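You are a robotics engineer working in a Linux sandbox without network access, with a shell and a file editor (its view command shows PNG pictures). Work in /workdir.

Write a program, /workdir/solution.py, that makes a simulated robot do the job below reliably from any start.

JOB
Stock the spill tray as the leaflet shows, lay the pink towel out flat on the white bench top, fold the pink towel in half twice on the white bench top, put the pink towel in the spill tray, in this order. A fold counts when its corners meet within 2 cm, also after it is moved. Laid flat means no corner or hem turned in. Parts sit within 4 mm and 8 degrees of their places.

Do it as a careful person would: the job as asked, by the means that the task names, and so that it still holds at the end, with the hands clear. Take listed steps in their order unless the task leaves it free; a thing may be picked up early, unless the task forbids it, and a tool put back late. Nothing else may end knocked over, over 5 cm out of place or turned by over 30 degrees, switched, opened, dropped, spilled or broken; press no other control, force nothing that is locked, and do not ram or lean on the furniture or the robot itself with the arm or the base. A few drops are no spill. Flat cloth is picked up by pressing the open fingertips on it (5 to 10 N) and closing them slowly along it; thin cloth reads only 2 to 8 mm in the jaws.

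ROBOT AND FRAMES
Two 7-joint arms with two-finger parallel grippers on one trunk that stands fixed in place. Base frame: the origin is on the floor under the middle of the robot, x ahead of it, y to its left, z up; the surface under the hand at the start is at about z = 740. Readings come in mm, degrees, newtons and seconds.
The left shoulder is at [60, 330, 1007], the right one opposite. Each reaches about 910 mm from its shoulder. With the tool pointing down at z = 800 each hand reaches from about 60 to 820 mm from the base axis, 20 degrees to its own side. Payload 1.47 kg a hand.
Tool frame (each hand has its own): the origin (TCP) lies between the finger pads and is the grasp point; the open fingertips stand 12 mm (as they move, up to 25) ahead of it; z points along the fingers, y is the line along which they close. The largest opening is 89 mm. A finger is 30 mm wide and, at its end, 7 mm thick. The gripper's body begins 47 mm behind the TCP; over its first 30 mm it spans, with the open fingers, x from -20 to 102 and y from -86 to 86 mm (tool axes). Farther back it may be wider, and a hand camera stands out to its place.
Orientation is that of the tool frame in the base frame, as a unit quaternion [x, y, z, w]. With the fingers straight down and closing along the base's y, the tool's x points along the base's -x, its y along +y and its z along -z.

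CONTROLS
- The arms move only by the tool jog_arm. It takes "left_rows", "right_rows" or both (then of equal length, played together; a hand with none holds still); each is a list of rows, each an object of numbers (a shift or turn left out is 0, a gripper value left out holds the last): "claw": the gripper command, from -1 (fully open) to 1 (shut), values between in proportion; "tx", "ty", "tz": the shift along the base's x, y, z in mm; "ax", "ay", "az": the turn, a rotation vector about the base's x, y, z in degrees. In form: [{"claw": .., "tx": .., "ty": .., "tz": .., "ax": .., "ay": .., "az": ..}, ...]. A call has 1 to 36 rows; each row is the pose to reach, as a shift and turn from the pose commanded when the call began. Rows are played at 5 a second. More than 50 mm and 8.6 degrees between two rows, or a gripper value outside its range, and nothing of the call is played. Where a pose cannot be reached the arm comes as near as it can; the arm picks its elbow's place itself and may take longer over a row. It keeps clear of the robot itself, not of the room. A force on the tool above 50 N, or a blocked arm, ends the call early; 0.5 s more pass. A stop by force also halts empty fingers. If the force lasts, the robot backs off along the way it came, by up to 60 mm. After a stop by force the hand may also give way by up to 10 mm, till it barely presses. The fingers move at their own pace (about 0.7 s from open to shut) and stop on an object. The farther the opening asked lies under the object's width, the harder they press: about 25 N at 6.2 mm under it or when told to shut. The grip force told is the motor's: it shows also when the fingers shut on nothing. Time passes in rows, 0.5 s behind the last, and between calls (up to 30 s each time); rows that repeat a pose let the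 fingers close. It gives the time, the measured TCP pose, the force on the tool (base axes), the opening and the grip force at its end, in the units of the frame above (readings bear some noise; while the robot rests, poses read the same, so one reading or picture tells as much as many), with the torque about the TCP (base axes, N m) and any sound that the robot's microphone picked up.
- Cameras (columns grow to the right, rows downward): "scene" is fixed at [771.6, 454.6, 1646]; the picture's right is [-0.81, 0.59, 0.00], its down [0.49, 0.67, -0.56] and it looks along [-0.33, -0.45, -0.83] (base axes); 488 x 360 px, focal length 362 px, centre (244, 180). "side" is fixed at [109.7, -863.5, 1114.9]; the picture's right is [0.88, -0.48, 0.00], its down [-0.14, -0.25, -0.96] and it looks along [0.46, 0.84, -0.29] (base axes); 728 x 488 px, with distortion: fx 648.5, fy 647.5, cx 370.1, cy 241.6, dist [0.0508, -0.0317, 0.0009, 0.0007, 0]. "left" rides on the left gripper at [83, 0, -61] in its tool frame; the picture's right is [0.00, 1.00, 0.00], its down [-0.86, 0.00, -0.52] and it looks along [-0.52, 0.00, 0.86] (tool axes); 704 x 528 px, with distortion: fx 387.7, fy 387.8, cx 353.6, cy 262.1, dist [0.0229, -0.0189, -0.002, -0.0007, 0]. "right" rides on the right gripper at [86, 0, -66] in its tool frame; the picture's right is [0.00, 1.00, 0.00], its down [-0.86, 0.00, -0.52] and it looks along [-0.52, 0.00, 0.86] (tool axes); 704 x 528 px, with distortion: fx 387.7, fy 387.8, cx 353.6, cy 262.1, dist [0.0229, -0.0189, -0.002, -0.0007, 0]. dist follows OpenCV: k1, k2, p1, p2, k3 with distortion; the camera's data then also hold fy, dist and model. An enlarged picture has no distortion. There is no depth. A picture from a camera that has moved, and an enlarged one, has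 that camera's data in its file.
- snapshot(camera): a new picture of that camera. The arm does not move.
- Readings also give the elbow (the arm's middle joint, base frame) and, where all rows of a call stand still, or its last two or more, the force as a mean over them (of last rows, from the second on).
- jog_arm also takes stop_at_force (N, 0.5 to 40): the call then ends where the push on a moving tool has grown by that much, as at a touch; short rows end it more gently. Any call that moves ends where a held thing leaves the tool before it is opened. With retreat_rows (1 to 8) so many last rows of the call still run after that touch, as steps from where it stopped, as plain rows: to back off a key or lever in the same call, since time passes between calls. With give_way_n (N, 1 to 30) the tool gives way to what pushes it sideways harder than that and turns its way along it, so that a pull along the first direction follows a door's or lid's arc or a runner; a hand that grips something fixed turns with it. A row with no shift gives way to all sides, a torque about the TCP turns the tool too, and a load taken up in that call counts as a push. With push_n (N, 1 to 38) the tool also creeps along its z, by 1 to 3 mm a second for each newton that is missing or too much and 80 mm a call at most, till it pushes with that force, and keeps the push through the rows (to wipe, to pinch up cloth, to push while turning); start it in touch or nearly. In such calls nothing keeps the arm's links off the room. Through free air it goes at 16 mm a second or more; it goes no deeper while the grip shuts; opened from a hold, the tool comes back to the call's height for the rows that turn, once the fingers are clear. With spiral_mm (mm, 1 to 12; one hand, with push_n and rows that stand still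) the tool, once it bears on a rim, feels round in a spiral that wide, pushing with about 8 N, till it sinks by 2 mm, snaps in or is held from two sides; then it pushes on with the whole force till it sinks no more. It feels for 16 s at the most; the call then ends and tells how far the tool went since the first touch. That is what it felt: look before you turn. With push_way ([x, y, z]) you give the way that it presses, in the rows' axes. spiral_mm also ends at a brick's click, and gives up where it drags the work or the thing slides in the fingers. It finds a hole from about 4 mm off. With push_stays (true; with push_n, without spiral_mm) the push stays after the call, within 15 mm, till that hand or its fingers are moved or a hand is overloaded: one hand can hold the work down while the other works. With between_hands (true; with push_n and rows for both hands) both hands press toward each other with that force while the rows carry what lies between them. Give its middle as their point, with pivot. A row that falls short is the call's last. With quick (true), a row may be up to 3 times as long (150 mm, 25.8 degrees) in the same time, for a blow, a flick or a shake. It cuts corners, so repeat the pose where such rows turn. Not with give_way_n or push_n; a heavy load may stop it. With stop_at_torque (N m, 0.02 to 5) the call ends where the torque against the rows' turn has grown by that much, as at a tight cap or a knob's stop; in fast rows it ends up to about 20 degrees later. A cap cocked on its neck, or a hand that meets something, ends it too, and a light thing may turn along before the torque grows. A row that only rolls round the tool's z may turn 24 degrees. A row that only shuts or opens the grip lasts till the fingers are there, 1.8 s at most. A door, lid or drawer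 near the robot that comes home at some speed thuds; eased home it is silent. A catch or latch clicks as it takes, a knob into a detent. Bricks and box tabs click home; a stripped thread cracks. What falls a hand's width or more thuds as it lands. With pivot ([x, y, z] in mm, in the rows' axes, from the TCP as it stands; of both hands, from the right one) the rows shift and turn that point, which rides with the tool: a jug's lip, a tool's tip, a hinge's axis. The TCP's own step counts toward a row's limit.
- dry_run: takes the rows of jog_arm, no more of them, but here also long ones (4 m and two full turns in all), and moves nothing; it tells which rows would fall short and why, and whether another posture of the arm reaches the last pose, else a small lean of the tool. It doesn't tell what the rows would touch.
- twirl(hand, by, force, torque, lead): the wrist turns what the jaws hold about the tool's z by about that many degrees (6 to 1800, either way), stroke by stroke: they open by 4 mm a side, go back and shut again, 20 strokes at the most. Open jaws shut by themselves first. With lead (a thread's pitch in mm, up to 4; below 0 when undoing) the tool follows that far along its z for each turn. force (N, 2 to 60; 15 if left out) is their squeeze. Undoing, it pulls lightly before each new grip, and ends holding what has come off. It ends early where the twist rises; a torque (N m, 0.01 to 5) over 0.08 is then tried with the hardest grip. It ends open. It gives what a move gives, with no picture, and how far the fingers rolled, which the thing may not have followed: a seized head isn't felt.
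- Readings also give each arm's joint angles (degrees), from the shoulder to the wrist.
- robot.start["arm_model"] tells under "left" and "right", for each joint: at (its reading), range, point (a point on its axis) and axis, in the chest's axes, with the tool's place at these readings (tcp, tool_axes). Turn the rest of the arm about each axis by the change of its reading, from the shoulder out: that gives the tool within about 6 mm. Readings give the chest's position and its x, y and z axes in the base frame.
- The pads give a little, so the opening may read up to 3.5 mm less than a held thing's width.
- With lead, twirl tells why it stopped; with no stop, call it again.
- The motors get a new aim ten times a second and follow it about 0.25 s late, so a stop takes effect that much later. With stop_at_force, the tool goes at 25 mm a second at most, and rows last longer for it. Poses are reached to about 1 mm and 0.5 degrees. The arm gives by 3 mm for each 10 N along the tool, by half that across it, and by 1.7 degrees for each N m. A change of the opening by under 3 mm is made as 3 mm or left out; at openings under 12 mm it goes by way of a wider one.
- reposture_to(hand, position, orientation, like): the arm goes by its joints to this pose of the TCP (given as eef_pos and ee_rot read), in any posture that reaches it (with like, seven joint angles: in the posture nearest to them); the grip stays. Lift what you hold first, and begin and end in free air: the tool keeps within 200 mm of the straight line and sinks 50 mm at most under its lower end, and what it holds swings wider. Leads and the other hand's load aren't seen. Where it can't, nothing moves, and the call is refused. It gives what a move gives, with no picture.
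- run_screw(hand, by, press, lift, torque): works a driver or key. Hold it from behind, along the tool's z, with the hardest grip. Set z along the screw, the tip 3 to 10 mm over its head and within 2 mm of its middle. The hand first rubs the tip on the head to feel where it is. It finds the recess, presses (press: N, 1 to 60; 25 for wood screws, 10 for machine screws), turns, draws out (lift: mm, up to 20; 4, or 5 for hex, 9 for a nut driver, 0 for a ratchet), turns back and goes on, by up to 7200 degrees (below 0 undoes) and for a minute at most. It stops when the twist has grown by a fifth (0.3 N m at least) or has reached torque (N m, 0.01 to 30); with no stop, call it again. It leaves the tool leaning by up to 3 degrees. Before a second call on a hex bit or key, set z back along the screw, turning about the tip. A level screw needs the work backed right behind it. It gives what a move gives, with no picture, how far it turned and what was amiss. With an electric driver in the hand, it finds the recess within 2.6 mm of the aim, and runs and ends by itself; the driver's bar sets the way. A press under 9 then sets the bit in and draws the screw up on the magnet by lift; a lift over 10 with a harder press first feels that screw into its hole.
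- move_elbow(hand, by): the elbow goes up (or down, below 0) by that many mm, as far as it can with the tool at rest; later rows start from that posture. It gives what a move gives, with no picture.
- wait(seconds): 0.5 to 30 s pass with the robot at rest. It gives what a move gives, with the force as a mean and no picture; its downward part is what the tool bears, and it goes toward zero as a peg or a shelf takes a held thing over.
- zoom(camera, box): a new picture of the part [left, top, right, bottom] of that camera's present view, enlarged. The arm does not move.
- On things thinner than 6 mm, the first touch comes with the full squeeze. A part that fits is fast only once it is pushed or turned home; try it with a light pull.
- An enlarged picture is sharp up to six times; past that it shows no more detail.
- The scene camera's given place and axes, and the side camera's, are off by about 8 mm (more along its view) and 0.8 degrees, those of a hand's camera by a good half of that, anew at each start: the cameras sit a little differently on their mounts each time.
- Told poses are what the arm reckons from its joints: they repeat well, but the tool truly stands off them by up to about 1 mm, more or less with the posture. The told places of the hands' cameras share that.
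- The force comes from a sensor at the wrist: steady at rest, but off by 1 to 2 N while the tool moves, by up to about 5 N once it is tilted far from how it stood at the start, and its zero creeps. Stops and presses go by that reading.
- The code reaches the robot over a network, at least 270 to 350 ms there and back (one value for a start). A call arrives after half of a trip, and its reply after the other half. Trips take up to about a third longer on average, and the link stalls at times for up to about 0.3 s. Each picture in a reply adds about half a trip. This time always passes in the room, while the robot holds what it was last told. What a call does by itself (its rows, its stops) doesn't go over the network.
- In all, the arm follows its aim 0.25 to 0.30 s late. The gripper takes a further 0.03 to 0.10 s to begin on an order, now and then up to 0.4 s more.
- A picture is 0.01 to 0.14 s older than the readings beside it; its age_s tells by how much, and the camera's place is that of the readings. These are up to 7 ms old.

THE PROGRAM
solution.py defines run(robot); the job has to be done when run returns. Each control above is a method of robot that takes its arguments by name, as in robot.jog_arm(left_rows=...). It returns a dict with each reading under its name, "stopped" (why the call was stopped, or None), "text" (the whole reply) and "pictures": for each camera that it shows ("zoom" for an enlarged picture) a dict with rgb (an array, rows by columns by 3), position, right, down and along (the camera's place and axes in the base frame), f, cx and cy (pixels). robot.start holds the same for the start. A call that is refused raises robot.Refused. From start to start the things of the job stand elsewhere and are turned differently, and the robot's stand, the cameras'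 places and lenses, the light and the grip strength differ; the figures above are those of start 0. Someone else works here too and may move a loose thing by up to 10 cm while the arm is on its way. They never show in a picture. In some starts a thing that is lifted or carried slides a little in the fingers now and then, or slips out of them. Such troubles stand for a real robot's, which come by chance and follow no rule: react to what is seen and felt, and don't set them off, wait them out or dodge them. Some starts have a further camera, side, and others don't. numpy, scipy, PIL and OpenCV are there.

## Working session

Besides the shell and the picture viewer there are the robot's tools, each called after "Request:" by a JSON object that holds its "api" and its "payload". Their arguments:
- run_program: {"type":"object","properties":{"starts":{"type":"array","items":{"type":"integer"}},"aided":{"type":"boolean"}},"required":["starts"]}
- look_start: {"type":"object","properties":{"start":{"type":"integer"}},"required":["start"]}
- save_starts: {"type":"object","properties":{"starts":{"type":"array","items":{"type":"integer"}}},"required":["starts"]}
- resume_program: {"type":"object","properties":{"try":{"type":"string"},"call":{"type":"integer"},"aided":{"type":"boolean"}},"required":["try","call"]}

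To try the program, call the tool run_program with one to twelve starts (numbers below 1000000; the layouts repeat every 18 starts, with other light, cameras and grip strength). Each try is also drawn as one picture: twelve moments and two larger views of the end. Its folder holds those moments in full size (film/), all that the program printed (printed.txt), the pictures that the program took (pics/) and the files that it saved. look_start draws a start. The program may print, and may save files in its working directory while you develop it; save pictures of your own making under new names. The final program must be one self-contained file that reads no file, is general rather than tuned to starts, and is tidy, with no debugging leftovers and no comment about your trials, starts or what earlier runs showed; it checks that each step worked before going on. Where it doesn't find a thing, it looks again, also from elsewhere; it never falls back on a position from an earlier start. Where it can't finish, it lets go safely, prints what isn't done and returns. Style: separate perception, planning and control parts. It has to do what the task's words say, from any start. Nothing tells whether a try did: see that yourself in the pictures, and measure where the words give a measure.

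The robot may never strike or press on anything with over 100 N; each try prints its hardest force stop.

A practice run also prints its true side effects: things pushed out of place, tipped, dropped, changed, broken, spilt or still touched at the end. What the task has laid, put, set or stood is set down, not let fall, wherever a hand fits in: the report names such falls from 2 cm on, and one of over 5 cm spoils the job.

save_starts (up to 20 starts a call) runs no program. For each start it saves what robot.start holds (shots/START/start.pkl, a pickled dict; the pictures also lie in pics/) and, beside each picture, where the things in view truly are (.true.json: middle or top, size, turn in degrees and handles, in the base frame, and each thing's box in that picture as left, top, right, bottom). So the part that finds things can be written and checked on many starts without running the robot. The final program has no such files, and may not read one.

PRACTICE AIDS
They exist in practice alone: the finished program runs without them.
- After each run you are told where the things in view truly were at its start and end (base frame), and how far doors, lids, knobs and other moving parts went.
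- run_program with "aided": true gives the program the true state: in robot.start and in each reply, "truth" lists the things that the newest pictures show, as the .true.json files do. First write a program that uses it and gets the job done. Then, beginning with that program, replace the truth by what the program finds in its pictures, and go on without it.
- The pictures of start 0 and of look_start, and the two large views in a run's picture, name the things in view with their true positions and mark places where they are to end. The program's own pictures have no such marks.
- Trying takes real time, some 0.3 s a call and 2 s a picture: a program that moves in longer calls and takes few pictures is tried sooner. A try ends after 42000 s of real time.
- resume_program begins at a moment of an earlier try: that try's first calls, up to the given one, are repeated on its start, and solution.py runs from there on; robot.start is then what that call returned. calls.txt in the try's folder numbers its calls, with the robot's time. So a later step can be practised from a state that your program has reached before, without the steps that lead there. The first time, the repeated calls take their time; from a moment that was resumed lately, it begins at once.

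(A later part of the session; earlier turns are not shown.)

```bash
cd /workdir && cat src/i_cloth_plan.py
```

```text
# ======================================================================================
# Planning: room for handling the towel
# ======================================================================================

HANG_Z = 1160.0
LAY_Z = 772.0
SHUT = 10.0
ARMS_APART, WRISTS_APART = 85.0, 180.0


@dataclass(frozen=True)
class Pinch:
    """How cloth is taken: from which opening, with what push, on how many layers, the least it then reads,
    and how far inside a tip."""
    opening: float
    push: float
    layers: int
    least: float
    inset: float = 0.0

    @property
    def z(self):
        return BENCH_Z + fingertip_lead(0) + 0.55 * self.layers * TOWEL_LAYER


def pinch_poses(hand, xy, way, pinch, lean=0.0):
    """The poses at xy that close across this way and lean along it, the one that winds the wrist less first."""
    middle = middle_yaw(hand, xy)
    yaws = sorted((wound(hand, xy, bearing(way) + turn) for turn in (0, 180)), key=lambda yaw: abs(yaw - middle))
    return [pose for pose in (Pose(at_height(xy, pinch.z), yaw, lean * way) for yaw in yaws) if can_take(hand, pose)]


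def hovering(pose):
    """Where a hand checks the towel's place before it comes down to this pose."""
    return pose.shifted(at_height(-1.5 * pose.lean, LOOK_BACK))


def leaning_out(hand, pose):
    """The pose, its fingers leant away from the shoulder if the arm needs that to reach it."""
    outward = unit((pose.pos - SHOULDER[hand])[:2])
    leant = (replace(pose, lean=pose.lean + angle * outward) for angle in np.arange(0.0, 31.0, 3.0))
    return next((option for option in leant if in_reach(hand, option.shifted(10 * outward))), pose)


class Room:
    """The space that the towel and the hands have on the bench."""

    def __init__(self, world):
        self.world = world
        self.obstacles = Obstacles(world.solids(towel=False))

    def is_bare(self, xy):
        """Whether this is a spot of the bench top itself."""
        return xy[0] > self.world.front_x + 8 and self.world.levels_at(xy) != [] and outside_by(
            rectangle(TRAY_SIZE), self.world.tray.to_local(xy))[0] > 0

    def fits(self, paths, opening, gap=8.0):
        """Whether the hands can go these ways in step, clear of the things on the bench and of each other."""
        if not all(can_take(hand, pose) for hand, path in paths.items() for pose in path):
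            return False
        points = hand_points(opening)
        for poses in zip(*paths.values()):
            if self.obstacles.gap([pose.to_base(points) for pose in poses]) < gap:
                return False
            grippers = [pose.to_base(points[points[:, 2] > -90]) for pose in poses]
            wrists = [pose.to_base([0, 0, -WRIST_BEHIND_TCP])[:2] for pose in poses]
            arms = [np.linspace(SHOULDER[hand][:2], wrist, 20) for hand, wrist in zip(paths, wrists)]
            if len(poses) == 2 and (least_distance(*grippers) < 14 or norm(wrists[0] - wrists[1]) < WRISTS_APART
                                    or least_distance(*arms) < ARMS_APART):
                return False
        return True

    def fits_pinch(self, poses, pinch):
        return (self.fits({hand: [pose] for hand, pose in poses.items()}, pinch.opening)
                and self.fits({hand: [hovering(pose)] for hand, pose in poses.items()}, FULL_OPENING))

    @property
    def hanging_spot(self):
        """Where the right hand holds the towel up: well over the bench, and left of the tray."""
        return np.array([min(self.world.front_x + 190, 470.0),
                         max(tray_solid(self.world.tray)[:, 1].max() + 60, -30.0)])


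def least_distance(first, second):
    return cKDTree(first).query(second)[0].min()


# ======================================================================================
# Planning: spreading the towel
# ======================================================================================

# The first takes all that lies at a tip; the second takes only the top layer of a folded towel.
TIP_PINCH = Pinch(44.0, 7.0, 1, 2.2, 18.0)
TOP_PINCH = Pinch(36.0, 6.0, 2, 2.2, 50.0)
TAUT_SHORTFALL = 48.0
FOLDING_X, FOLDING_Y, FARTHEST_X = 632.0, 215.0, 675.0
LEAST_PROMISE = 0.33


@dataclass(frozen=True)
class Line:
    """Two hands side by side: their middle, the bearing from the right one to the left one, and their distance."""
    middle: np.ndarray
    way: float
    span: float

    def spot(self, hand):
        return self.middle + at_height(SIDE[hand] * self.span / 2 * heading(self.way), 0.0)

    def splay(self, hand):
        """How a hand leans to keep the wrists apart."""
        return -SIDE[hand] * max(WRISTS_APART + 25 - self.span, 0.0) / 8.4 * heading(self.way)

    def toward(self, other, share):
        return Line(*(a + share * (b - a) for a, b in
                      ((self.middle, other.middle), (self.way, other.way), (self.span, other.span))))


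@dataclass(frozen=True)
class Hold:
    """The towel held by two tips. side is 1 where its body lies to the left of the line, else -1; the yaws,
    counted from the line's bearing, point each hand along its corner's diagonal."""
    pinches: dict
    line: Line
    side: float
    yaws: dict

    def paths(self, lines):
        return {hand: [leaning_out(hand, Pose(line.spot(hand), line.way + self.yaws[hand], line.splay(hand)))
                       for line in lines] for hand in HANDS}

    def outward(self, hand):
        """The way that a hand's corner points when the towel is laid down."""
        return unit([self.side, SIDE[hand]])

    def lifting(self, room):
        """The lines from the pinches up to where the towel hangs free."""
        span = float(np.clip(self.line.span - 14, 150.0, 316.0))
        low = Line(self.line.middle + 70 * UP, self.line.way, span)
        high = Line(low.middle + 170 * UP, low.way, max(span, 190.0))
        return [low] + [high.toward(hanging(room, high.span), share) for share in np.linspace(0, 1, 7)]


def hanging(room, span):
    return Line(at_height(room.hanging_spot + [0, span / 2], HANG_Z), 90.0, span)


def body_side(cloth, left, right):
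    """1 if the towel lies to the left of the line from the right spot to the left one, else -1."""
    return 1.0 if (cloth.middle - right) @ across(left - right) > 0 else -1.0


def holds_on(room, cloth, tips, pinch):
    """The ways in which the hands can take these tips, one each, and hang the towel up."""
    spots = {hand: tip.xy + pinch.inset * tip.inward for hand, tip in tips.items()}
    between = spots["left"] - spots["right"]
    line = Line(at_height((spots["left"] + spots["right"]) / 2, pinch.z), 90 + wrap(bearing(between) - 90),
                norm(between))
    side = body_side(cloth, spots["left"], spots["right"])
    diagonals = {"right": 45 * side, "left": 180 - 45 * side}
    for lean in (0.0, 10.0, 18.0):
        for poses in itertools.product(*(pinch_poses(hand, spots[hand], tips[hand].inward, pinch, lean)
                                         for hand in HANDS)):
            pinches = dict(zip(HANDS, poses))
            hold = Hold(pinches, line, side, {
                hand: pose.yaw - line.way + wrap(line.way + diagonals[hand] - bearing(tips[hand].inward))
                for hand, pose in pinches.items()})
            if (room.fits_pinch(pinches, pinch)
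                    and room.fits(hold.paths(hold.lifting(room) + [hanging(room, 420.0)]), SHUT)
                    and all(laying(room, hold, span) for span in (230.0, 340.0, 450.0))):
                yield hold


def ranked_tips(cloth, notes):
    """The towel's tips, likeliest corner first. Each note is a spot and the doubt that it adds to a tip there."""
    tips = [replace(tip, doubt=max(tip.doubt + sum(more for spot, more in notes if norm(tip.xy - spot) < 50), -3.5))
            for tip in cloth.tips()]
    return sorted(tips, key=lambda tip: tip.doubt)


def pair_chances(cloth, first, second):
    """How likely two tips are the ends of a long side, of a short side and of a diagonal.
    How far apart they are tells the more, the more open the towel lies."""
    distance = norm(first.xy - second.xy)
    lengths, spreads = np.array([368.0, 273.0, 452.0]), np.array([9.0, 7.0, 16.0])
    straight = np.interp(cloth.cover, [0.3, 0.6, 0.9], [0.1, 0.6, 0.9])
    densities = (straight * np.exp(-0.5 * ((distance - lengths) / spreads) ** 2) / (2.5 * spreads)
                 + (1 - straight) * 2 * distance / lengths ** 2 * (distance < lengths + spreads))
    corners = 1 / ((1 + np.exp(first.doubt)) * (1 + np.exp(second.doubt)))
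    weights = corners * densities / 3
    return weights / (weights.sum() + (1 - corners) * np.interp(distance, [380, 420], [1 / 380, 1 / 3000]))


def overhang(cloth, first, second):
    """How much of the towel lies on the lesser side of the line through two tips."""
    offsets = (cloth.outline - first.xy) @ across(unit(second.xy - first.xy))
    return min(offsets.max(), -offsets.min())


def choose_hold(room, cloth, notes, pinch):
    """The two-handed hold that promises most, or None. A side promises less if other cloth may lie across it,
    or if it cannot be laid down with a wipe over the bench's edge."""
    tips = [tip for tip in ranked_tips(cloth, notes) if room.is_bare(tip.xy + pinch.inset * tip.inward)]
    options = []
    for left, right in itertools.permutations(tips, 2):
        between = left.xy - right.xy
        if norm(between) > 95 and unit(between)[1] > -0.5:
            sides = np.array([1.0, 0.95] if body_side(cloth, left.xy, right.xy) > 0 else [0.8, 0.5])
            sides *= np.interp(overhang(cloth, left, right), [30, 70], [1.0, 0.6])
            options.append((pair_chances(cloth, left, right) @ [*sides, 0.5], {"left": left, "right": right}))
    for promise, pair in sorted(options, key=lambda option: -option[0]):
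        for hold in holds_on(room, cloth, pair, pinch) if promise > LEAST_PROMISE else ():
            return hold
    return None


def laying(room, hold, span):
    """The lines that take the hanging towel to the bench, and those that draw it out there; or None.

    Drawn away from the robot, it is first let down before the bench's edge, which wipes its lower corners out.
    """
    length = TOWEL_SHORT if span > (TOWEL_LONG + TOWEL_SHORT) / 2 - TAUT_SHORTFALL else TOWEL_LONG
    front, y = room.world.front_x, hanging(room, span).middle[1]
    y = max(y, FOLDING_Y) if length == TOWEL_SHORT else y
    for shorter, aside in itertools.product((0, 30, 60, 90, 130), (0, 40, 80)):
        if hold.side > 0:
            end = np.clip(front + length + 28, FOLDING_X, FARTHEST_X) - shorter
            there = [(front - 40, length + 50), (front - 40, length - 75)]
            drawing = [(front + 50, length - 75), (0.45 * front + 0.55 * end, 0.46 * length), (end - 80, 45)]
        else:
            end = max(front + 70, 325.0)
            start = min(end + length + 40, FARTHEST_X) - shorter
            there = [(start, length + 30), (start, length + 5)]
            drawing = [(start - 45, length - 25), ((start + end) / 2, 0.53 * length), (end + 80, 55)]
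        drawing += [(end - 25 * hold.side, 12), (end, 0), (end - 6 * hold.side, 0)]
        there, drawing = ([Line(np.array([x, y + aside, min(LAY_Z + z, HANG_Z)]), 90.0, span) for x, z in steps]
                          for steps in (there, drawing))
        if room.fits(hold.paths(there + drawing), TIP_PINCH.opening):
            return there, drawing
    return None


def choose_spot(room, cloth, notes, pinch):
    """A hand and its pose for taking the towel at one spot, at a tip or else anywhere; or None."""
    spots = [(tip.xy + pinch.inset * tip.inward, tip.inward) for tip in ranked_tips(cloth, notes)]
    spots += [(cloth.middle + share * (xy - cloth.middle), unit(cloth.middle - xy))
              for share in (0.7, 0.4, 0.1) for xy in cloth.outline[::25]]
    for (xy, way), hand in itertools.product(spots, HANDS):
        on_rack = TRAY_TOP - BENCH_Z if room.world.levels_at(xy)[-1:] == [TRAY_TOP] else 0.0
        for pose in pinch_poses(hand, xy, way, pinch):
            if xy[0] > room.world.front_x + 12 and room.fits_pinch({hand: pose.shifted(on_rack * UP)}, pinch):
                return hand, pose.shifted(on_rack * UP)
    return None


def trailing(room, hand, pose):
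    """One hand's way to lift the towel clear by one spot, wipe its tail over the bench's edge,
    and draw it out to the left."""
    (x, y), before = room.hanging_spot, room.world.front_x - 30
    stops = [(x, y, HANG_Z + 70), (before, y, HANG_Z + 70), (before, y, HANG_Z - 20), (x - 70, y, HANG_Z - 20),
             (x, y + 70, HANG_Z - 45), (x + 10, y + 230, 985), (x, y + 420, 790), (x, y + 435, LAY_Z)]
    poses = [pose.shifted(100 * UP), pose.at_z(HANG_Z)] + [replace(pose, pos=np.array(stop)) for stop in stops]
    return [drawn_in(hand, leaning_out(hand, replace(p, lean=np.zeros(2)))) for p in poses]


# ======================================================================================
# Planning: folding the towel and putting it in the tray
# ======================================================================================

@dataclass(frozen=True)
class Spine:
    """A spot of a fold or an edge, on the surface; the way that it faces; and the yaw and the sideways lean of a
    hand that holds it there.

    A step gives the place of the lower fingertip, ahead of that spot and above the surface, then the fingers' lean
    toward the towel, and their opening.
    """
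    pos: np.ndarray
    way: np.ndarray
    yaw: float
    splay: np.ndarray = field(default_factory=lambda: np.zeros(2))

    def pose(self, ahead, up, lean, opening):
        axes = turn3(at_height(lean * across(self.way), 0.0)) @ Pose(self.pos, self.yaw, self.splay).axes
        fingertip = self.pos + at_height(ahead * self.way, up)
        to_middle = opening / 2 * axes[:, 1] * np.sign(axes[:2, 1] @ -self.way)
        return Pose.from_axes(fingertip + to_middle - fingertip_lead(opening) * axes[:, 2], axes, self.yaw)

    def poses(self, steps):
        return [self.pose(*step) for step in steps]

    def shifted(self, shift):
        return replace(self, pos=self.pos + at_height(shift, 0.0))


def stepping(spines, steps):
    return {hand: spine.poses(steps) for hand, spine in spines.items()}


def letting_go(steps):
    """The steps that follow these: the upper finger stays as a backstop, so the cloth can only fall outward."""
    ahead, up, lean, _ = steps[-1]
    return tuple((ahead + wider, up + higher, lean, SHUT + wider)
                 for wider, higher in ((8, 0), (16, 0), (24, 1), (31, 4), (36, 12)))


def peering(room, point, outward, elevation):
    """A hand and its pose for looking at a corner from outside and above, or None."""
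    for distance, steeper, hand in itertools.product((250, 310), (0, 10, 20), HANDS[::1 if point[1] > -60 else -1]):
        level, up = distance * heading(elevation + steeper)
        eye, easy = point + at_height(level * outward, up), middle_yaw(hand, point)
        pose = Pose(eye, easy + np.clip(wrap(bearing(-outward) - easy), -138, 138))
        pose = replace(pose, pos=eye - pose.axes @ CAMERA_IN_TOOL)
        if room.fits({hand: [pose]}, FULL_OPENING, gap=20.0):
            return hand, pose
    return None


def lengthwise(cloth):
    """The direction of the towel's long sides that points to the left."""
    corners = cloth.corners()
    along = unit(corners[1] + corners[2] - corners[0] - corners[3])
    return along * np.sign(along[1])


@dataclass(frozen=True)
class Fold:
    """How both hands take one edge of the towel that way, onto the opposite one.

    Each hand's lane gives the side of the way from which it is measured, and how far in it lies. The hands lean apart
    by splay, so that the wrists have room. They first draw the towel back till the opposite edge lies about at
    meeting, where they both reach it. The cloth gathered in the jaws unfolds as it is let go.
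    """
    way: float
    lanes: dict
    splay: float
    pinch: Pinch
    take: tuple
    meeting: float
    draw_back: tuple
    turn_over: tuple
    gathered: float
    aside: float = 0.0


FOLDS = (
    Fold(0.0, {"left": (1, 45.0), "right": (-1, 45.0)}, 0.0, Pinch(40.0, 7.0, 1, 2.2), (-3, 5, 0, 40.0), 515.0,
         ((-152, 100, 0, SHUT), (-96, 118, 0, SHUT)),
         ((-75, 96, 4, SHUT), (-54, 70, 10, SHUT), (-38, 44, 10, SHUT), (-27, 25, 12, SHUT), (-20, 12, 12, SHUT)), 25.0),
    Fold(90.0, {"left": (-1, 19.0), "right": (-1, 119.0)}, 10.0, Pinch(56.0, 8.0, 2, 3.5), (5, 5, 12, 56.0), 228.0,
         ((-213, 110, -10, SHUT), (-248, 150, -10, SHUT), (-143, 168, 0, SHUT)),
         ((-110, 135, 4, SHUT), (-70, 100, 10, SHUT), (-42, 55, 10, SHUT), (-27, 27, 12, SHUT), (-20, 14, 12, SHUT)), 25.0),
)
RAISE_EDGE = (-16, 40, 8, SHUT)


def folding(room, cloth, fold):
    """Each hand's spot at the edge that is taken and at the opposite one, and how far that is drawn back; or None."""
    rough = heading(fold.way)
    if lengthwise(cloth)[1] < 0.95:
        return None
    ends = {}
    for hand, (side, inset) in fold.lanes.items():
        first, last = sorted(cloth.side_facing(side * across(rough))[:2], key=lambda corner: corner @ rough)
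        way = unit(last - first)
        ends[hand] = [cloth.edge_near(corner - side * inset * across(way), end * way) for corner, end in ((first, -1), (last, 1))]
    way = unit(sum(goal - start for start, goal in ends.values()))
    drawn = -way * (ends["right"][1] @ rough - fold.meeting)
    starts, goals = {}, {}
    for hand, (start, goal) in ends.items():
        apart = across(way) * np.sign((start - ends[OTHER[hand]][0]) @ across(way))
        for facing in (-apart, apart)[:1 if fold.splay else 2]:
            first = Spine(at_height(start, BENCH_Z), -way, wound(hand, start, bearing(facing)), -fold.splay * apart)
            last = replace(first, pos=at_height(goal - fold.gathered * way + fold.aside * across(way), BENCH_Z + fold.pinch.layers * TOWEL_LAYER), way=way)
            path = first.poses((fold.take, RAISE_EDGE)) + last.shifted(drawn).poses(
                fold.draw_back + fold.turn_over + letting_go(fold.turn_over))
            if hand not in starts and room.fits({hand: path}, fold.pinch.opening):
                starts[hand], goals[hand] = first, last
    return (starts, goals, drawn) if len(starts) == 2 else None


def in_step(spines, shifts):
    """The hands' spots, each shifted; across their way both are shifted alike, so as not to stretch the edge."""
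    mean = np.mean(list(shifts.values()), 0)
    return {hand: spine.shifted(mean + (shifts.get(hand, mean) - mean) @ spine.way * spine.way)
            for hand, spine in spines.items()}


# The right hand takes the folded towel by its fold, as with a spatula.
SCOOP = ((15, 60, 38, 62), (15, 5.3, 38, 62), (-14, 5.3, 38, 62))
CLAMP = tuple((-14, 5.8, 38, opening) for opening in np.arange(58.0, SHUT - 1, -4))
LIFT = ((-14, 30, 30, SHUT), (-20, 95, 10, SHUT), (-40, 175, 0, SHUT), (-40, 215, 0, SHUT))
# Its hanging end is let down behind the tray and drawn in over the rim, which sweeps all its layers one way.
LAY = ((-255, 225, 0, SHUT), (-255, 182, 0, SHUT), (-205, 165, 0, SHUT), (-165, 132, 4, SHUT), (-120, 98, 8, SHUT),
       (-70, 60, 10, SHUT), (-38, 32, 10, SHUT), (-24, 22, 10, SHUT))
STEADYING_OPENING = 50.0
FOLD_IN_WELL = 88.0
CARRY_Z = 1075.0


def steadying(spine):
    """The left hand's pose on top of the folded towel, which keeps its layers from being drawn into the right one."""
    xy = spine.pos[:2] - 105 * spine.way
    return Pose(at_height(xy, BENCH_Z + 4 * TOWEL_LAYER + fingertip_lead(STEADYING_OPENING)),
                wound("left", xy, bearing(spine.way)))


def swinging(start, goal):
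    """The right hand's way across, high enough for the hanging towel to clear what stands in the tray."""
    return [drawn_in("right", replace(start.toward(goal, share).at_z(CARRY_Z), lean=np.zeros(2)))
            for share in np.linspace(0, 1, 9)]


def into_tray(room, cloth, facing):
    """Where the folded towel's fold lies and where it is to lie in the well, or None."""
    tray = room.world.tray
    corners = cloth.side_facing(facing)
    way = unit(corners[0] + corners[1] - corners[2] - corners[3])
    edge = at_height(cloth.edge_near((corners[0] + corners[1]) / 2, way), BENCH_Z)
    options = []
    for turn, end, aside in itertools.product((90, -90), (0, 180), (0, -10)):
        start = Spine(edge, way, wound("right", edge, bearing(way) + turn))
        onward = heading(tray.yaw + end)
        xy = tray.to_base(np.add(WELL_CENTRE, [0, aside])) + FOLD_IN_WELL * onward
        goal = Spine(at_height(xy, TRAY_FLOOR), onward, wound("right", xy, bearing(onward) + turn))
        if all(room.fits({"right": [spine.pose(*step)]}, step[3], gap=1.0)
               for spine, steps in ((start, SCOOP), (goal, LAY[3:] + letting_go(LAY))) for step in steps):
            strain = sum(norm(leaning_out("right", pose).lean - pose.lean) for pose in start.poses(LIFT) + goal.poses(LAY))
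            options.append((abs(goal.yaw - start.yaw) + 3 * strain - 5 * aside, start, goal))
    return min(options, key=lambda option: option[0])[1:] if options else None
```

```bash
cd /workdir && cat src/e_cloth.py && cat src/m_control.py && wc -l src/*.py
```

```text
# ======================================================================================
# Perception: the towel
# ======================================================================================

OUTLINE_STEP = 2.0
# Size and allowed misfit of the towel when flat, folded once and folded twice.
TOWEL_SHAPES = (((TOWEL_LONG, TOWEL_SHORT), (11.0, 16.0, 15.0)),
                ((TOWEL_LONG + 3, TOWEL_SHORT / 2 + 3), (18.0, 14.0, 26.0)),
                ((TOWEL_LONG / 2 + 4, TOWEL_SHORT / 2 + 4), (34.0, 18.0, 26.0)))


@dataclass(frozen=True)
class Tip:
    """A spot where the towel's outline juts out. doubt is the log of the odds against its being a bare corner."""
    xy: np.ndarray
    inward: np.ndarray
    doubt: float


@dataclass(frozen=True)
class Cloth:
    """The towel's outline from above, evenly spaced and anticlockwise; seen is False where it may go on unseen."""
    outline: np.ndarray
    seen: np.ndarray
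    view: View

    @property
    def is_whole(self):
        return self.seen.mean() > 0.985

    @property
    def middle(self):
        return middle_of(self.outline)

    @property
    def cover(self):
        return area_of(self.outline) / (TOWEL_LONG * TOWEL_SHORT)

    @property
    def is_doubled(self):
        """Whether it lies roughly as if folded, so that what looks like one corner is two or four."""
        return any(np.all(np.less(self.misfit(size), (50, 26, 60))) for size, _ in TOWEL_SHAPES[1:])

    def tips(self):
        before, after = (np.degrees(np.arctan2(*(np.roll(self.outline, steps, 0) - self.outline).T[::-1]))
                         for steps in (14, -14))
        angles = (before - after) % 360
        peaks = (angles < 140) & (angles == ndimage.minimum_filter1d(angles, 25, mode="wrap")) & self.seen
        return [Tip(self.outline[k], heading(after[k] + angles[k] / 2), self.doubt_at(k)) for k in np.flatnonzero(peaks)]

    def doubt_at(self, index):
        """A corner is square and sharp, and the cloth about it is smooth; a fold's end is blunt, round or creased."""
        legs = [np.take(self.outline, index + side * np.arange(3, 14), 0, mode="wrap") - self.outline[index]
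                for side in (-1, 1)]
        (first, first_foot), (second, second_foot) = (np.polyfit(np.arange(len(leg)), leg, 1) for leg in legs)
        angle = (bearing(first) - bearing(second)) % 360
        if not 65 < angle < 150:
            return -0.3 if angle < 90 else 8.0
        meeting = first_foot + first * np.linalg.solve(np.array([first, -second]).T, second_foot - first_foot)[0]
        roundness = np.linalg.norm(self.outline - self.outline[index] - meeting, axis=1).min() * np.tan(np.radians(angle / 2))
        return float(1.0 + 0.084 * max(angle - 90, 0) + 1.05 * min(roundness, 12)
                     + 1.4 * np.log(creasing(self.view, self.outline[index])))

    def corners(self):
        """Its four outermost points, anticlockwise, the first two being the ends of a long side."""
        box = cv2.boxPoints(cv2.minAreaRect(self.outline.astype(np.float32)))
        along = unit(max(box[1] - box[0], box[2] - box[1], key=norm))
        return self.outline[np.argmax(self.outline @ (rectangle((2, 2)) @ [along, across(along)]).T, 0)]

    def misfit(self, size):
        """By how much it differs from a rectangle of this size: in its sides, its straightness and its diagonals."""
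        corners = self.corners()
        sides = np.linalg.norm(np.roll(corners, -1, 0) - corners, axis=1)
        return (np.abs(sides - np.tile(size, 2)).max(), np.abs(outside_by(corners, self.outline)).max(),
                abs(norm(corners[0] - corners[2]) - norm(corners[1] - corners[3])))

    def has_folds(self, count):
        """Whether it has the shape of the towel lying flat, or folded in half so many times."""
        size, slack = TOWEL_SHAPES[count]
        if count == 0 and (self.cover < 0.96 or sum(tip.doubt < 0.5 for tip in self.tips()) < 4):
            return False
        return bool(np.all(np.less(self.misfit(size), slack)))

    def side_facing(self, way):
        """The corners, beginning with the ends of the side that faces that way."""
        turns = [np.roll(self.corners(), -k, 0) for k in range(4)]
        return max(turns, key=lambda corners: unit(corners[0] + corners[1] - corners[2] - corners[3]) @ way)

    def edge_near(self, xy, outward):
        """The point of the outline that lies on the line through xy in that direction."""
        offsets = self.outline - xy
        near = (np.abs(offsets @ across(outward)) < 12) & (np.abs(offsets @ outward) < 45)
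        return xy + outward * (np.median(offsets[near] @ outward) if near.any() else 0.0)

    def midway(self, xy, way, half):
        """The point half way between the two edges that lie about so far from xy, that way and the other."""
        return (self.edge_near(xy + half * way, way) + self.edge_near(xy - half * way, -way)) / 2

    def shift_from(self, earlier, around, most=14):
        """How far the outline around a spot lies from an earlier one; None if it is not the same there."""
        points = self.outline[self.seen & (np.linalg.norm(self.outline - around, axis=1) < 110)]
        if len(points) < 25:
            return None
        shifts = LevelMap((-most - 2,) * 2, (most + 3,) * 2, 1.0).points.reshape(-1, 2)
        misses = np.minimum(cKDTree(earlier.outline).query(points[None] - shifts[:, None])[0], 10).mean(1)
        best = np.argmin(misses + 0.02 * np.linalg.norm(shifts, axis=1))
        return shifts[best] if misses[best] < 5.5 and norm(shifts[best]) < most else None


def towel_mask(view):
    mask = cv2.morphologyEx(tint_mask(view, PINK).astype(np.uint8), cv2.MORPH_OPEN, np.ones((2, 2)))
    return cv2.morphologyEx(mask, cv2.MORPH_CLOSE, np.ones((3, 3)))


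def creasing(view, xy, radius=22.0):
    """How steeply the towel's shade changes about this spot."""
    if not hasattr(view, "creases"):
        shade = np.log(cv2.GaussianBlur(view.rgb.sum(2, dtype=np.float32), (0, 0), 1.0) + 10)
        rows, columns = np.nonzero(cv2.erode(towel_mask(view), np.ones((7, 7))))
        view.creases = np.stack([columns, rows], 1), np.hypot(*np.gradient(shade))[rows, columns]
    pixels, slopes = view.creases
    point = at_height(xy, BENCH_Z + TOWEL_LAYER)
    near = np.linalg.norm(pixels - view.project(point), axis=1) < radius / view.pixel_size(point)
    return max(np.percentile(slopes[near], 95), 0.004) if near.sum() > 10 else 0.06


def spot_cloth(view, thickness=TOWEL_LAYER, level=BENCH_Z):
    """The towel in a picture, or None. Its outline is the foot of its near edges and the top of its far ones."""
    contours = cv2.findContours(towel_mask(view), cv2.RETR_EXTERNAL, cv2.CHAIN_APPROX_NONE)[0]
    if not contours:
        return None
    pixels = max(contours, key=cv2.contourArea)[:, 0].astype(float)
    feet, tops = (view.on_level(pixels, level + z)[:, :2] for z in (TOWEL_LAYER / 2, thickness - TOWEL_LAYER / 2))
    if not 50 ** 2 < area_of(feet) < 1000 ** 2:
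        return None
    onward = ndimage.gaussian_filter1d(feet, 4, axis=0, order=1, mode="wrap")
    points = np.where(((across(onward.T).T * (feet - view.position[:2])).sum(1) < 0)[:, None], tops, feet)
    points = ndimage.gaussian_filter1d(points, 1, axis=0, mode="wrap")
    lengths = np.cumsum(np.linalg.norm(points - np.roll(points, 1, 0), axis=1))
    x, y, seen = (np.interp(np.arange(0, lengths[-1], OUTLINE_STEP), lengths, values, period=lengths[-1])
                  for values in (*points.T, clear_pixels(view, pixels, 2)))
    return Cloth(np.stack([x, y], 1), seen > 0.99, view)

# ======================================================================================
# Control
# ======================================================================================

FULL_OPENING = 89.0
ROWS_PER_SECOND = 5.0
ROWS_PER_CALL = 36
TURN_PER_ROW = 8.0
TURN_PER_CALL = 140.0
FELL_SHORT = "the arm fell short"


def claw_for(opening):
    return float(np.clip(1 - 2 * opening / FULL_OPENING, -1, 1))


class Rig:
    """The robot's arms, grippers and cameras, in terms of poses and views."""

    def __init__(self, robot):
        self.robot = robot
        self.reading = robot.start
        self.mounts = {hand: np.zeros(6) for hand in HANDS}
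        self.whites = {}

    def call(self, control, **arguments):
        reply = getattr(self.robot, control)(**arguments)
        if "left_eef_pos" in reply:
            self.reading = reply
        return reply

    def pose(self, hand):
        pos = np.array(self.reading[f"{hand}_eef_pos"], float)
        axes = Rotation.from_quat(self.reading[f"{hand}_ee_rot"]).as_matrix()
        forearm = bearing(pos - self.reading[f"{hand}_elbow"])
        wound = forearm + SIDE[hand] * (self.reading[f"{hand}_joint angles"][6] + 180.0)
        return Pose.from_axes(pos, axes, wound)

    def opening(self, hand):
        return self.reading[f"{hand}_opening"]

    def is_gripping(self, hand):
        return self.reading[f"{hand}_gripper_force"] > 5 and self.opening(hand) > 1

    def force(self, hand):
        return np.array(self.reading.get(f"{hand}_mean force", self.reading[f"{hand}_ft_force"]), float)

    def look(self, camera):
        picture = self.call("snapshot", camera=camera)["pictures"][camera]
        white = self.whites.setdefault(camera, white_of(picture["rgb"]))
        if camera in HANDS:
            return View(picture, white, self.mounts[camera], self.pose(camera), self.opening(camera))
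        return View(picture, white)

    def look_closely(self, hand, point, half):
        """An enlarged picture of what lies within so far of a point, or None if that is out of view."""
        view = self.look(hand)
        pixel, reach = view.project(point), half / view.pixel_size(point)
        if not view.shows(pixel, reach / 2):
            return None
        box = np.clip(np.append(pixel - reach, pixel + reach), 0, view.rgb.shape[1::-1] * 2)
        picture = self.call("zoom", camera=hand, box=[int(edge) for edge in box])["pictures"]["zoom"]
        return View(picture, view.white, view.mount, view.hand_pose, view.opening)

    @staticmethod
    def row(start, pose, opening=None):
        turn = np.degrees(Rotation.from_matrix(pose.axes @ start.axes.T).as_rotvec())
        row = dict(zip(("tx", "ty", "tz", "ax", "ay", "az"), map(float, np.append(pose.pos - start.pos, turn))))
        if opening is not None:
            row["claw"] = claw_for(opening)
        return row

    def follow(self, paths, speed=220.0, openings=None, **options):
        """Take one or both hands through their waypoints, in step. Returns why it stopped early, or None."""
        openings = openings or {}
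        last = {hand: self.pose(hand) for hand in paths}
        steps = []
        for waypoints in zip(*paths.values()):
            goal = dict(zip(paths, waypoints))
            count = max(rows_between(last[hand], goal[hand], speed) for hand in paths)
            steps += [{h: last[h].toward(goal[h], (k + 1) / count) for h in paths} for k in range(count)]
            last = goal
        while steps:
            start = {hand: self.pose(hand) for hand in paths}
            count = 1
            while count < min(len(steps), ROWS_PER_CALL) and all(
                    turn_between(start[h], steps[count][h]) < TURN_PER_CALL for h in paths):
                count += 1
            rows = {f"{h}_rows": [self.row(start[h], step[h], openings.get(h)) for step in steps[:count]]
                    for h in paths}
            stopped = self.call("jog_arm", **rows, **options)["stopped"]
            if stopped:
                return stopped
            if not all(self.is_at(hand, steps[count - 1][hand], 12.0) for hand in paths):
                return FELL_SHORT
            steps = steps[count:]
        return None

    def move(self, hand, *waypoints, opening=None, **options):
        return self.follow({hand: waypoints}, openings={hand: opening}, **options)

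    def play(self, paths, openings, repeat=1):
        """Go through poses that lie close together, each with its own opening and for so many rows."""
        self.call("jog_arm", **{f"{hand}_rows": [self.row(self.pose(hand), pose, opening)
                                                 for pose, opening in zip(poses, openings) for _ in range(repeat)]
                                for hand, poses in paths.items()})

    def settle(self, hand, pose, tolerance=0.4):
        """Go the last little way to a pose."""
        for _ in range(2):
            if norm(self.pose(hand).pos - pose.pos) > tolerance:
                self.move(hand, pose, pose)

    def is_at(self, hand, pose, tolerance=6.0):
        now = self.pose(hand)
        return norm(now.pos - pose.pos) < tolerance and turn_between(now, pose) < 4

    def grip(self, openings):
        self.call("jog_arm", **{f"{hand}_rows": [{"claw": claw_for(opening)}] * 2 for hand, opening in openings.items()})

    def open_slowly(self, hands, opening):
        self.call("jog_arm", **{f"{hand}_rows": [{"claw": claw_for(step)} for step in np.linspace(
            min(self.opening(hand) + 10, opening), opening, 5)] for hand in hands})

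    def press(self, hands, openings, push, drifts=None):
        """Keep these hands pushing along their fingers while they go through the openings.
        A hand's drift is its level shift for each millimetre that it has opened."""
        def row(hand, opening):
            shift = max(opening - self.opening(hand), 0.0) * drifts[hand] if drifts else np.zeros(2)
            return {"claw": claw_for(opening), "tx": float(shift[0]), "ty": float(shift[1])}

        self.call("jog_arm", push_n=push, **{f"{hand}_rows": [row(hand, step) for step in openings] for hand in hands})

    def hold_down(self, hand, push):
        """Press along the fingers, and keep pressing till the hand is moved."""
        self.call("jog_arm", push_n=push, push_stays=True, **{f"{hand}_rows": [{"tz": 0.0}] * 10})

    def reposture(self, hand, pose, elbow_out=False):
        """Go by the joints, into the posture with the elbow up and the forearm untwisted; or with the elbow a little
        to the side, from where the arm can stretch across the bench without the shoulder coming to its stop."""
        outward = bearing(pose.pos - SHOULDER[hand])
        like = np.array([-SIDE[hand] * outward, -15, 0, 110, 0, 85, SIDE[hand] * (pose.yaw - outward) - 180])
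        if elbow_out:
            like += [-75, 35, 80, 0, -20, 0, 15]
        try:
            self.call("reposture_to", hand=hand, position=[float(v) for v in pose.pos], like=[float(v) for v in like],
                      orientation=[float(v) for v in Rotation.from_matrix(pose.axes).as_quat()])
        except self.robot.Refused:
            self.move(hand, pose)


def rows_between(first, second, speed):
    turns = Rotation.from_matrix([first.toward(second, share).axes for share in np.linspace(0, 1, 13)])
    fastest = 12 * np.degrees((turns[1:] * turns[:-1].inv()).magnitude().max())
    return int(np.ceil(max(norm(second.pos - first.pos) * ROWS_PER_SECOND / speed, fastest / TURN_PER_ROW, 1.0)))

   234 src/a_geometry.py
   139 src/b_things.py
   225 src/c_percept.py
   224 src/d_percept2.py
   144 src/e_cloth.py
   337 src/h_plan.py
   432 src/i_cloth_plan.py
   157 src/m_control.py
   141 src/p_bench.py
   198 src/q_stock.py
   318 src/r_towel.py
    30 src/z_run.py
  2579 total
```

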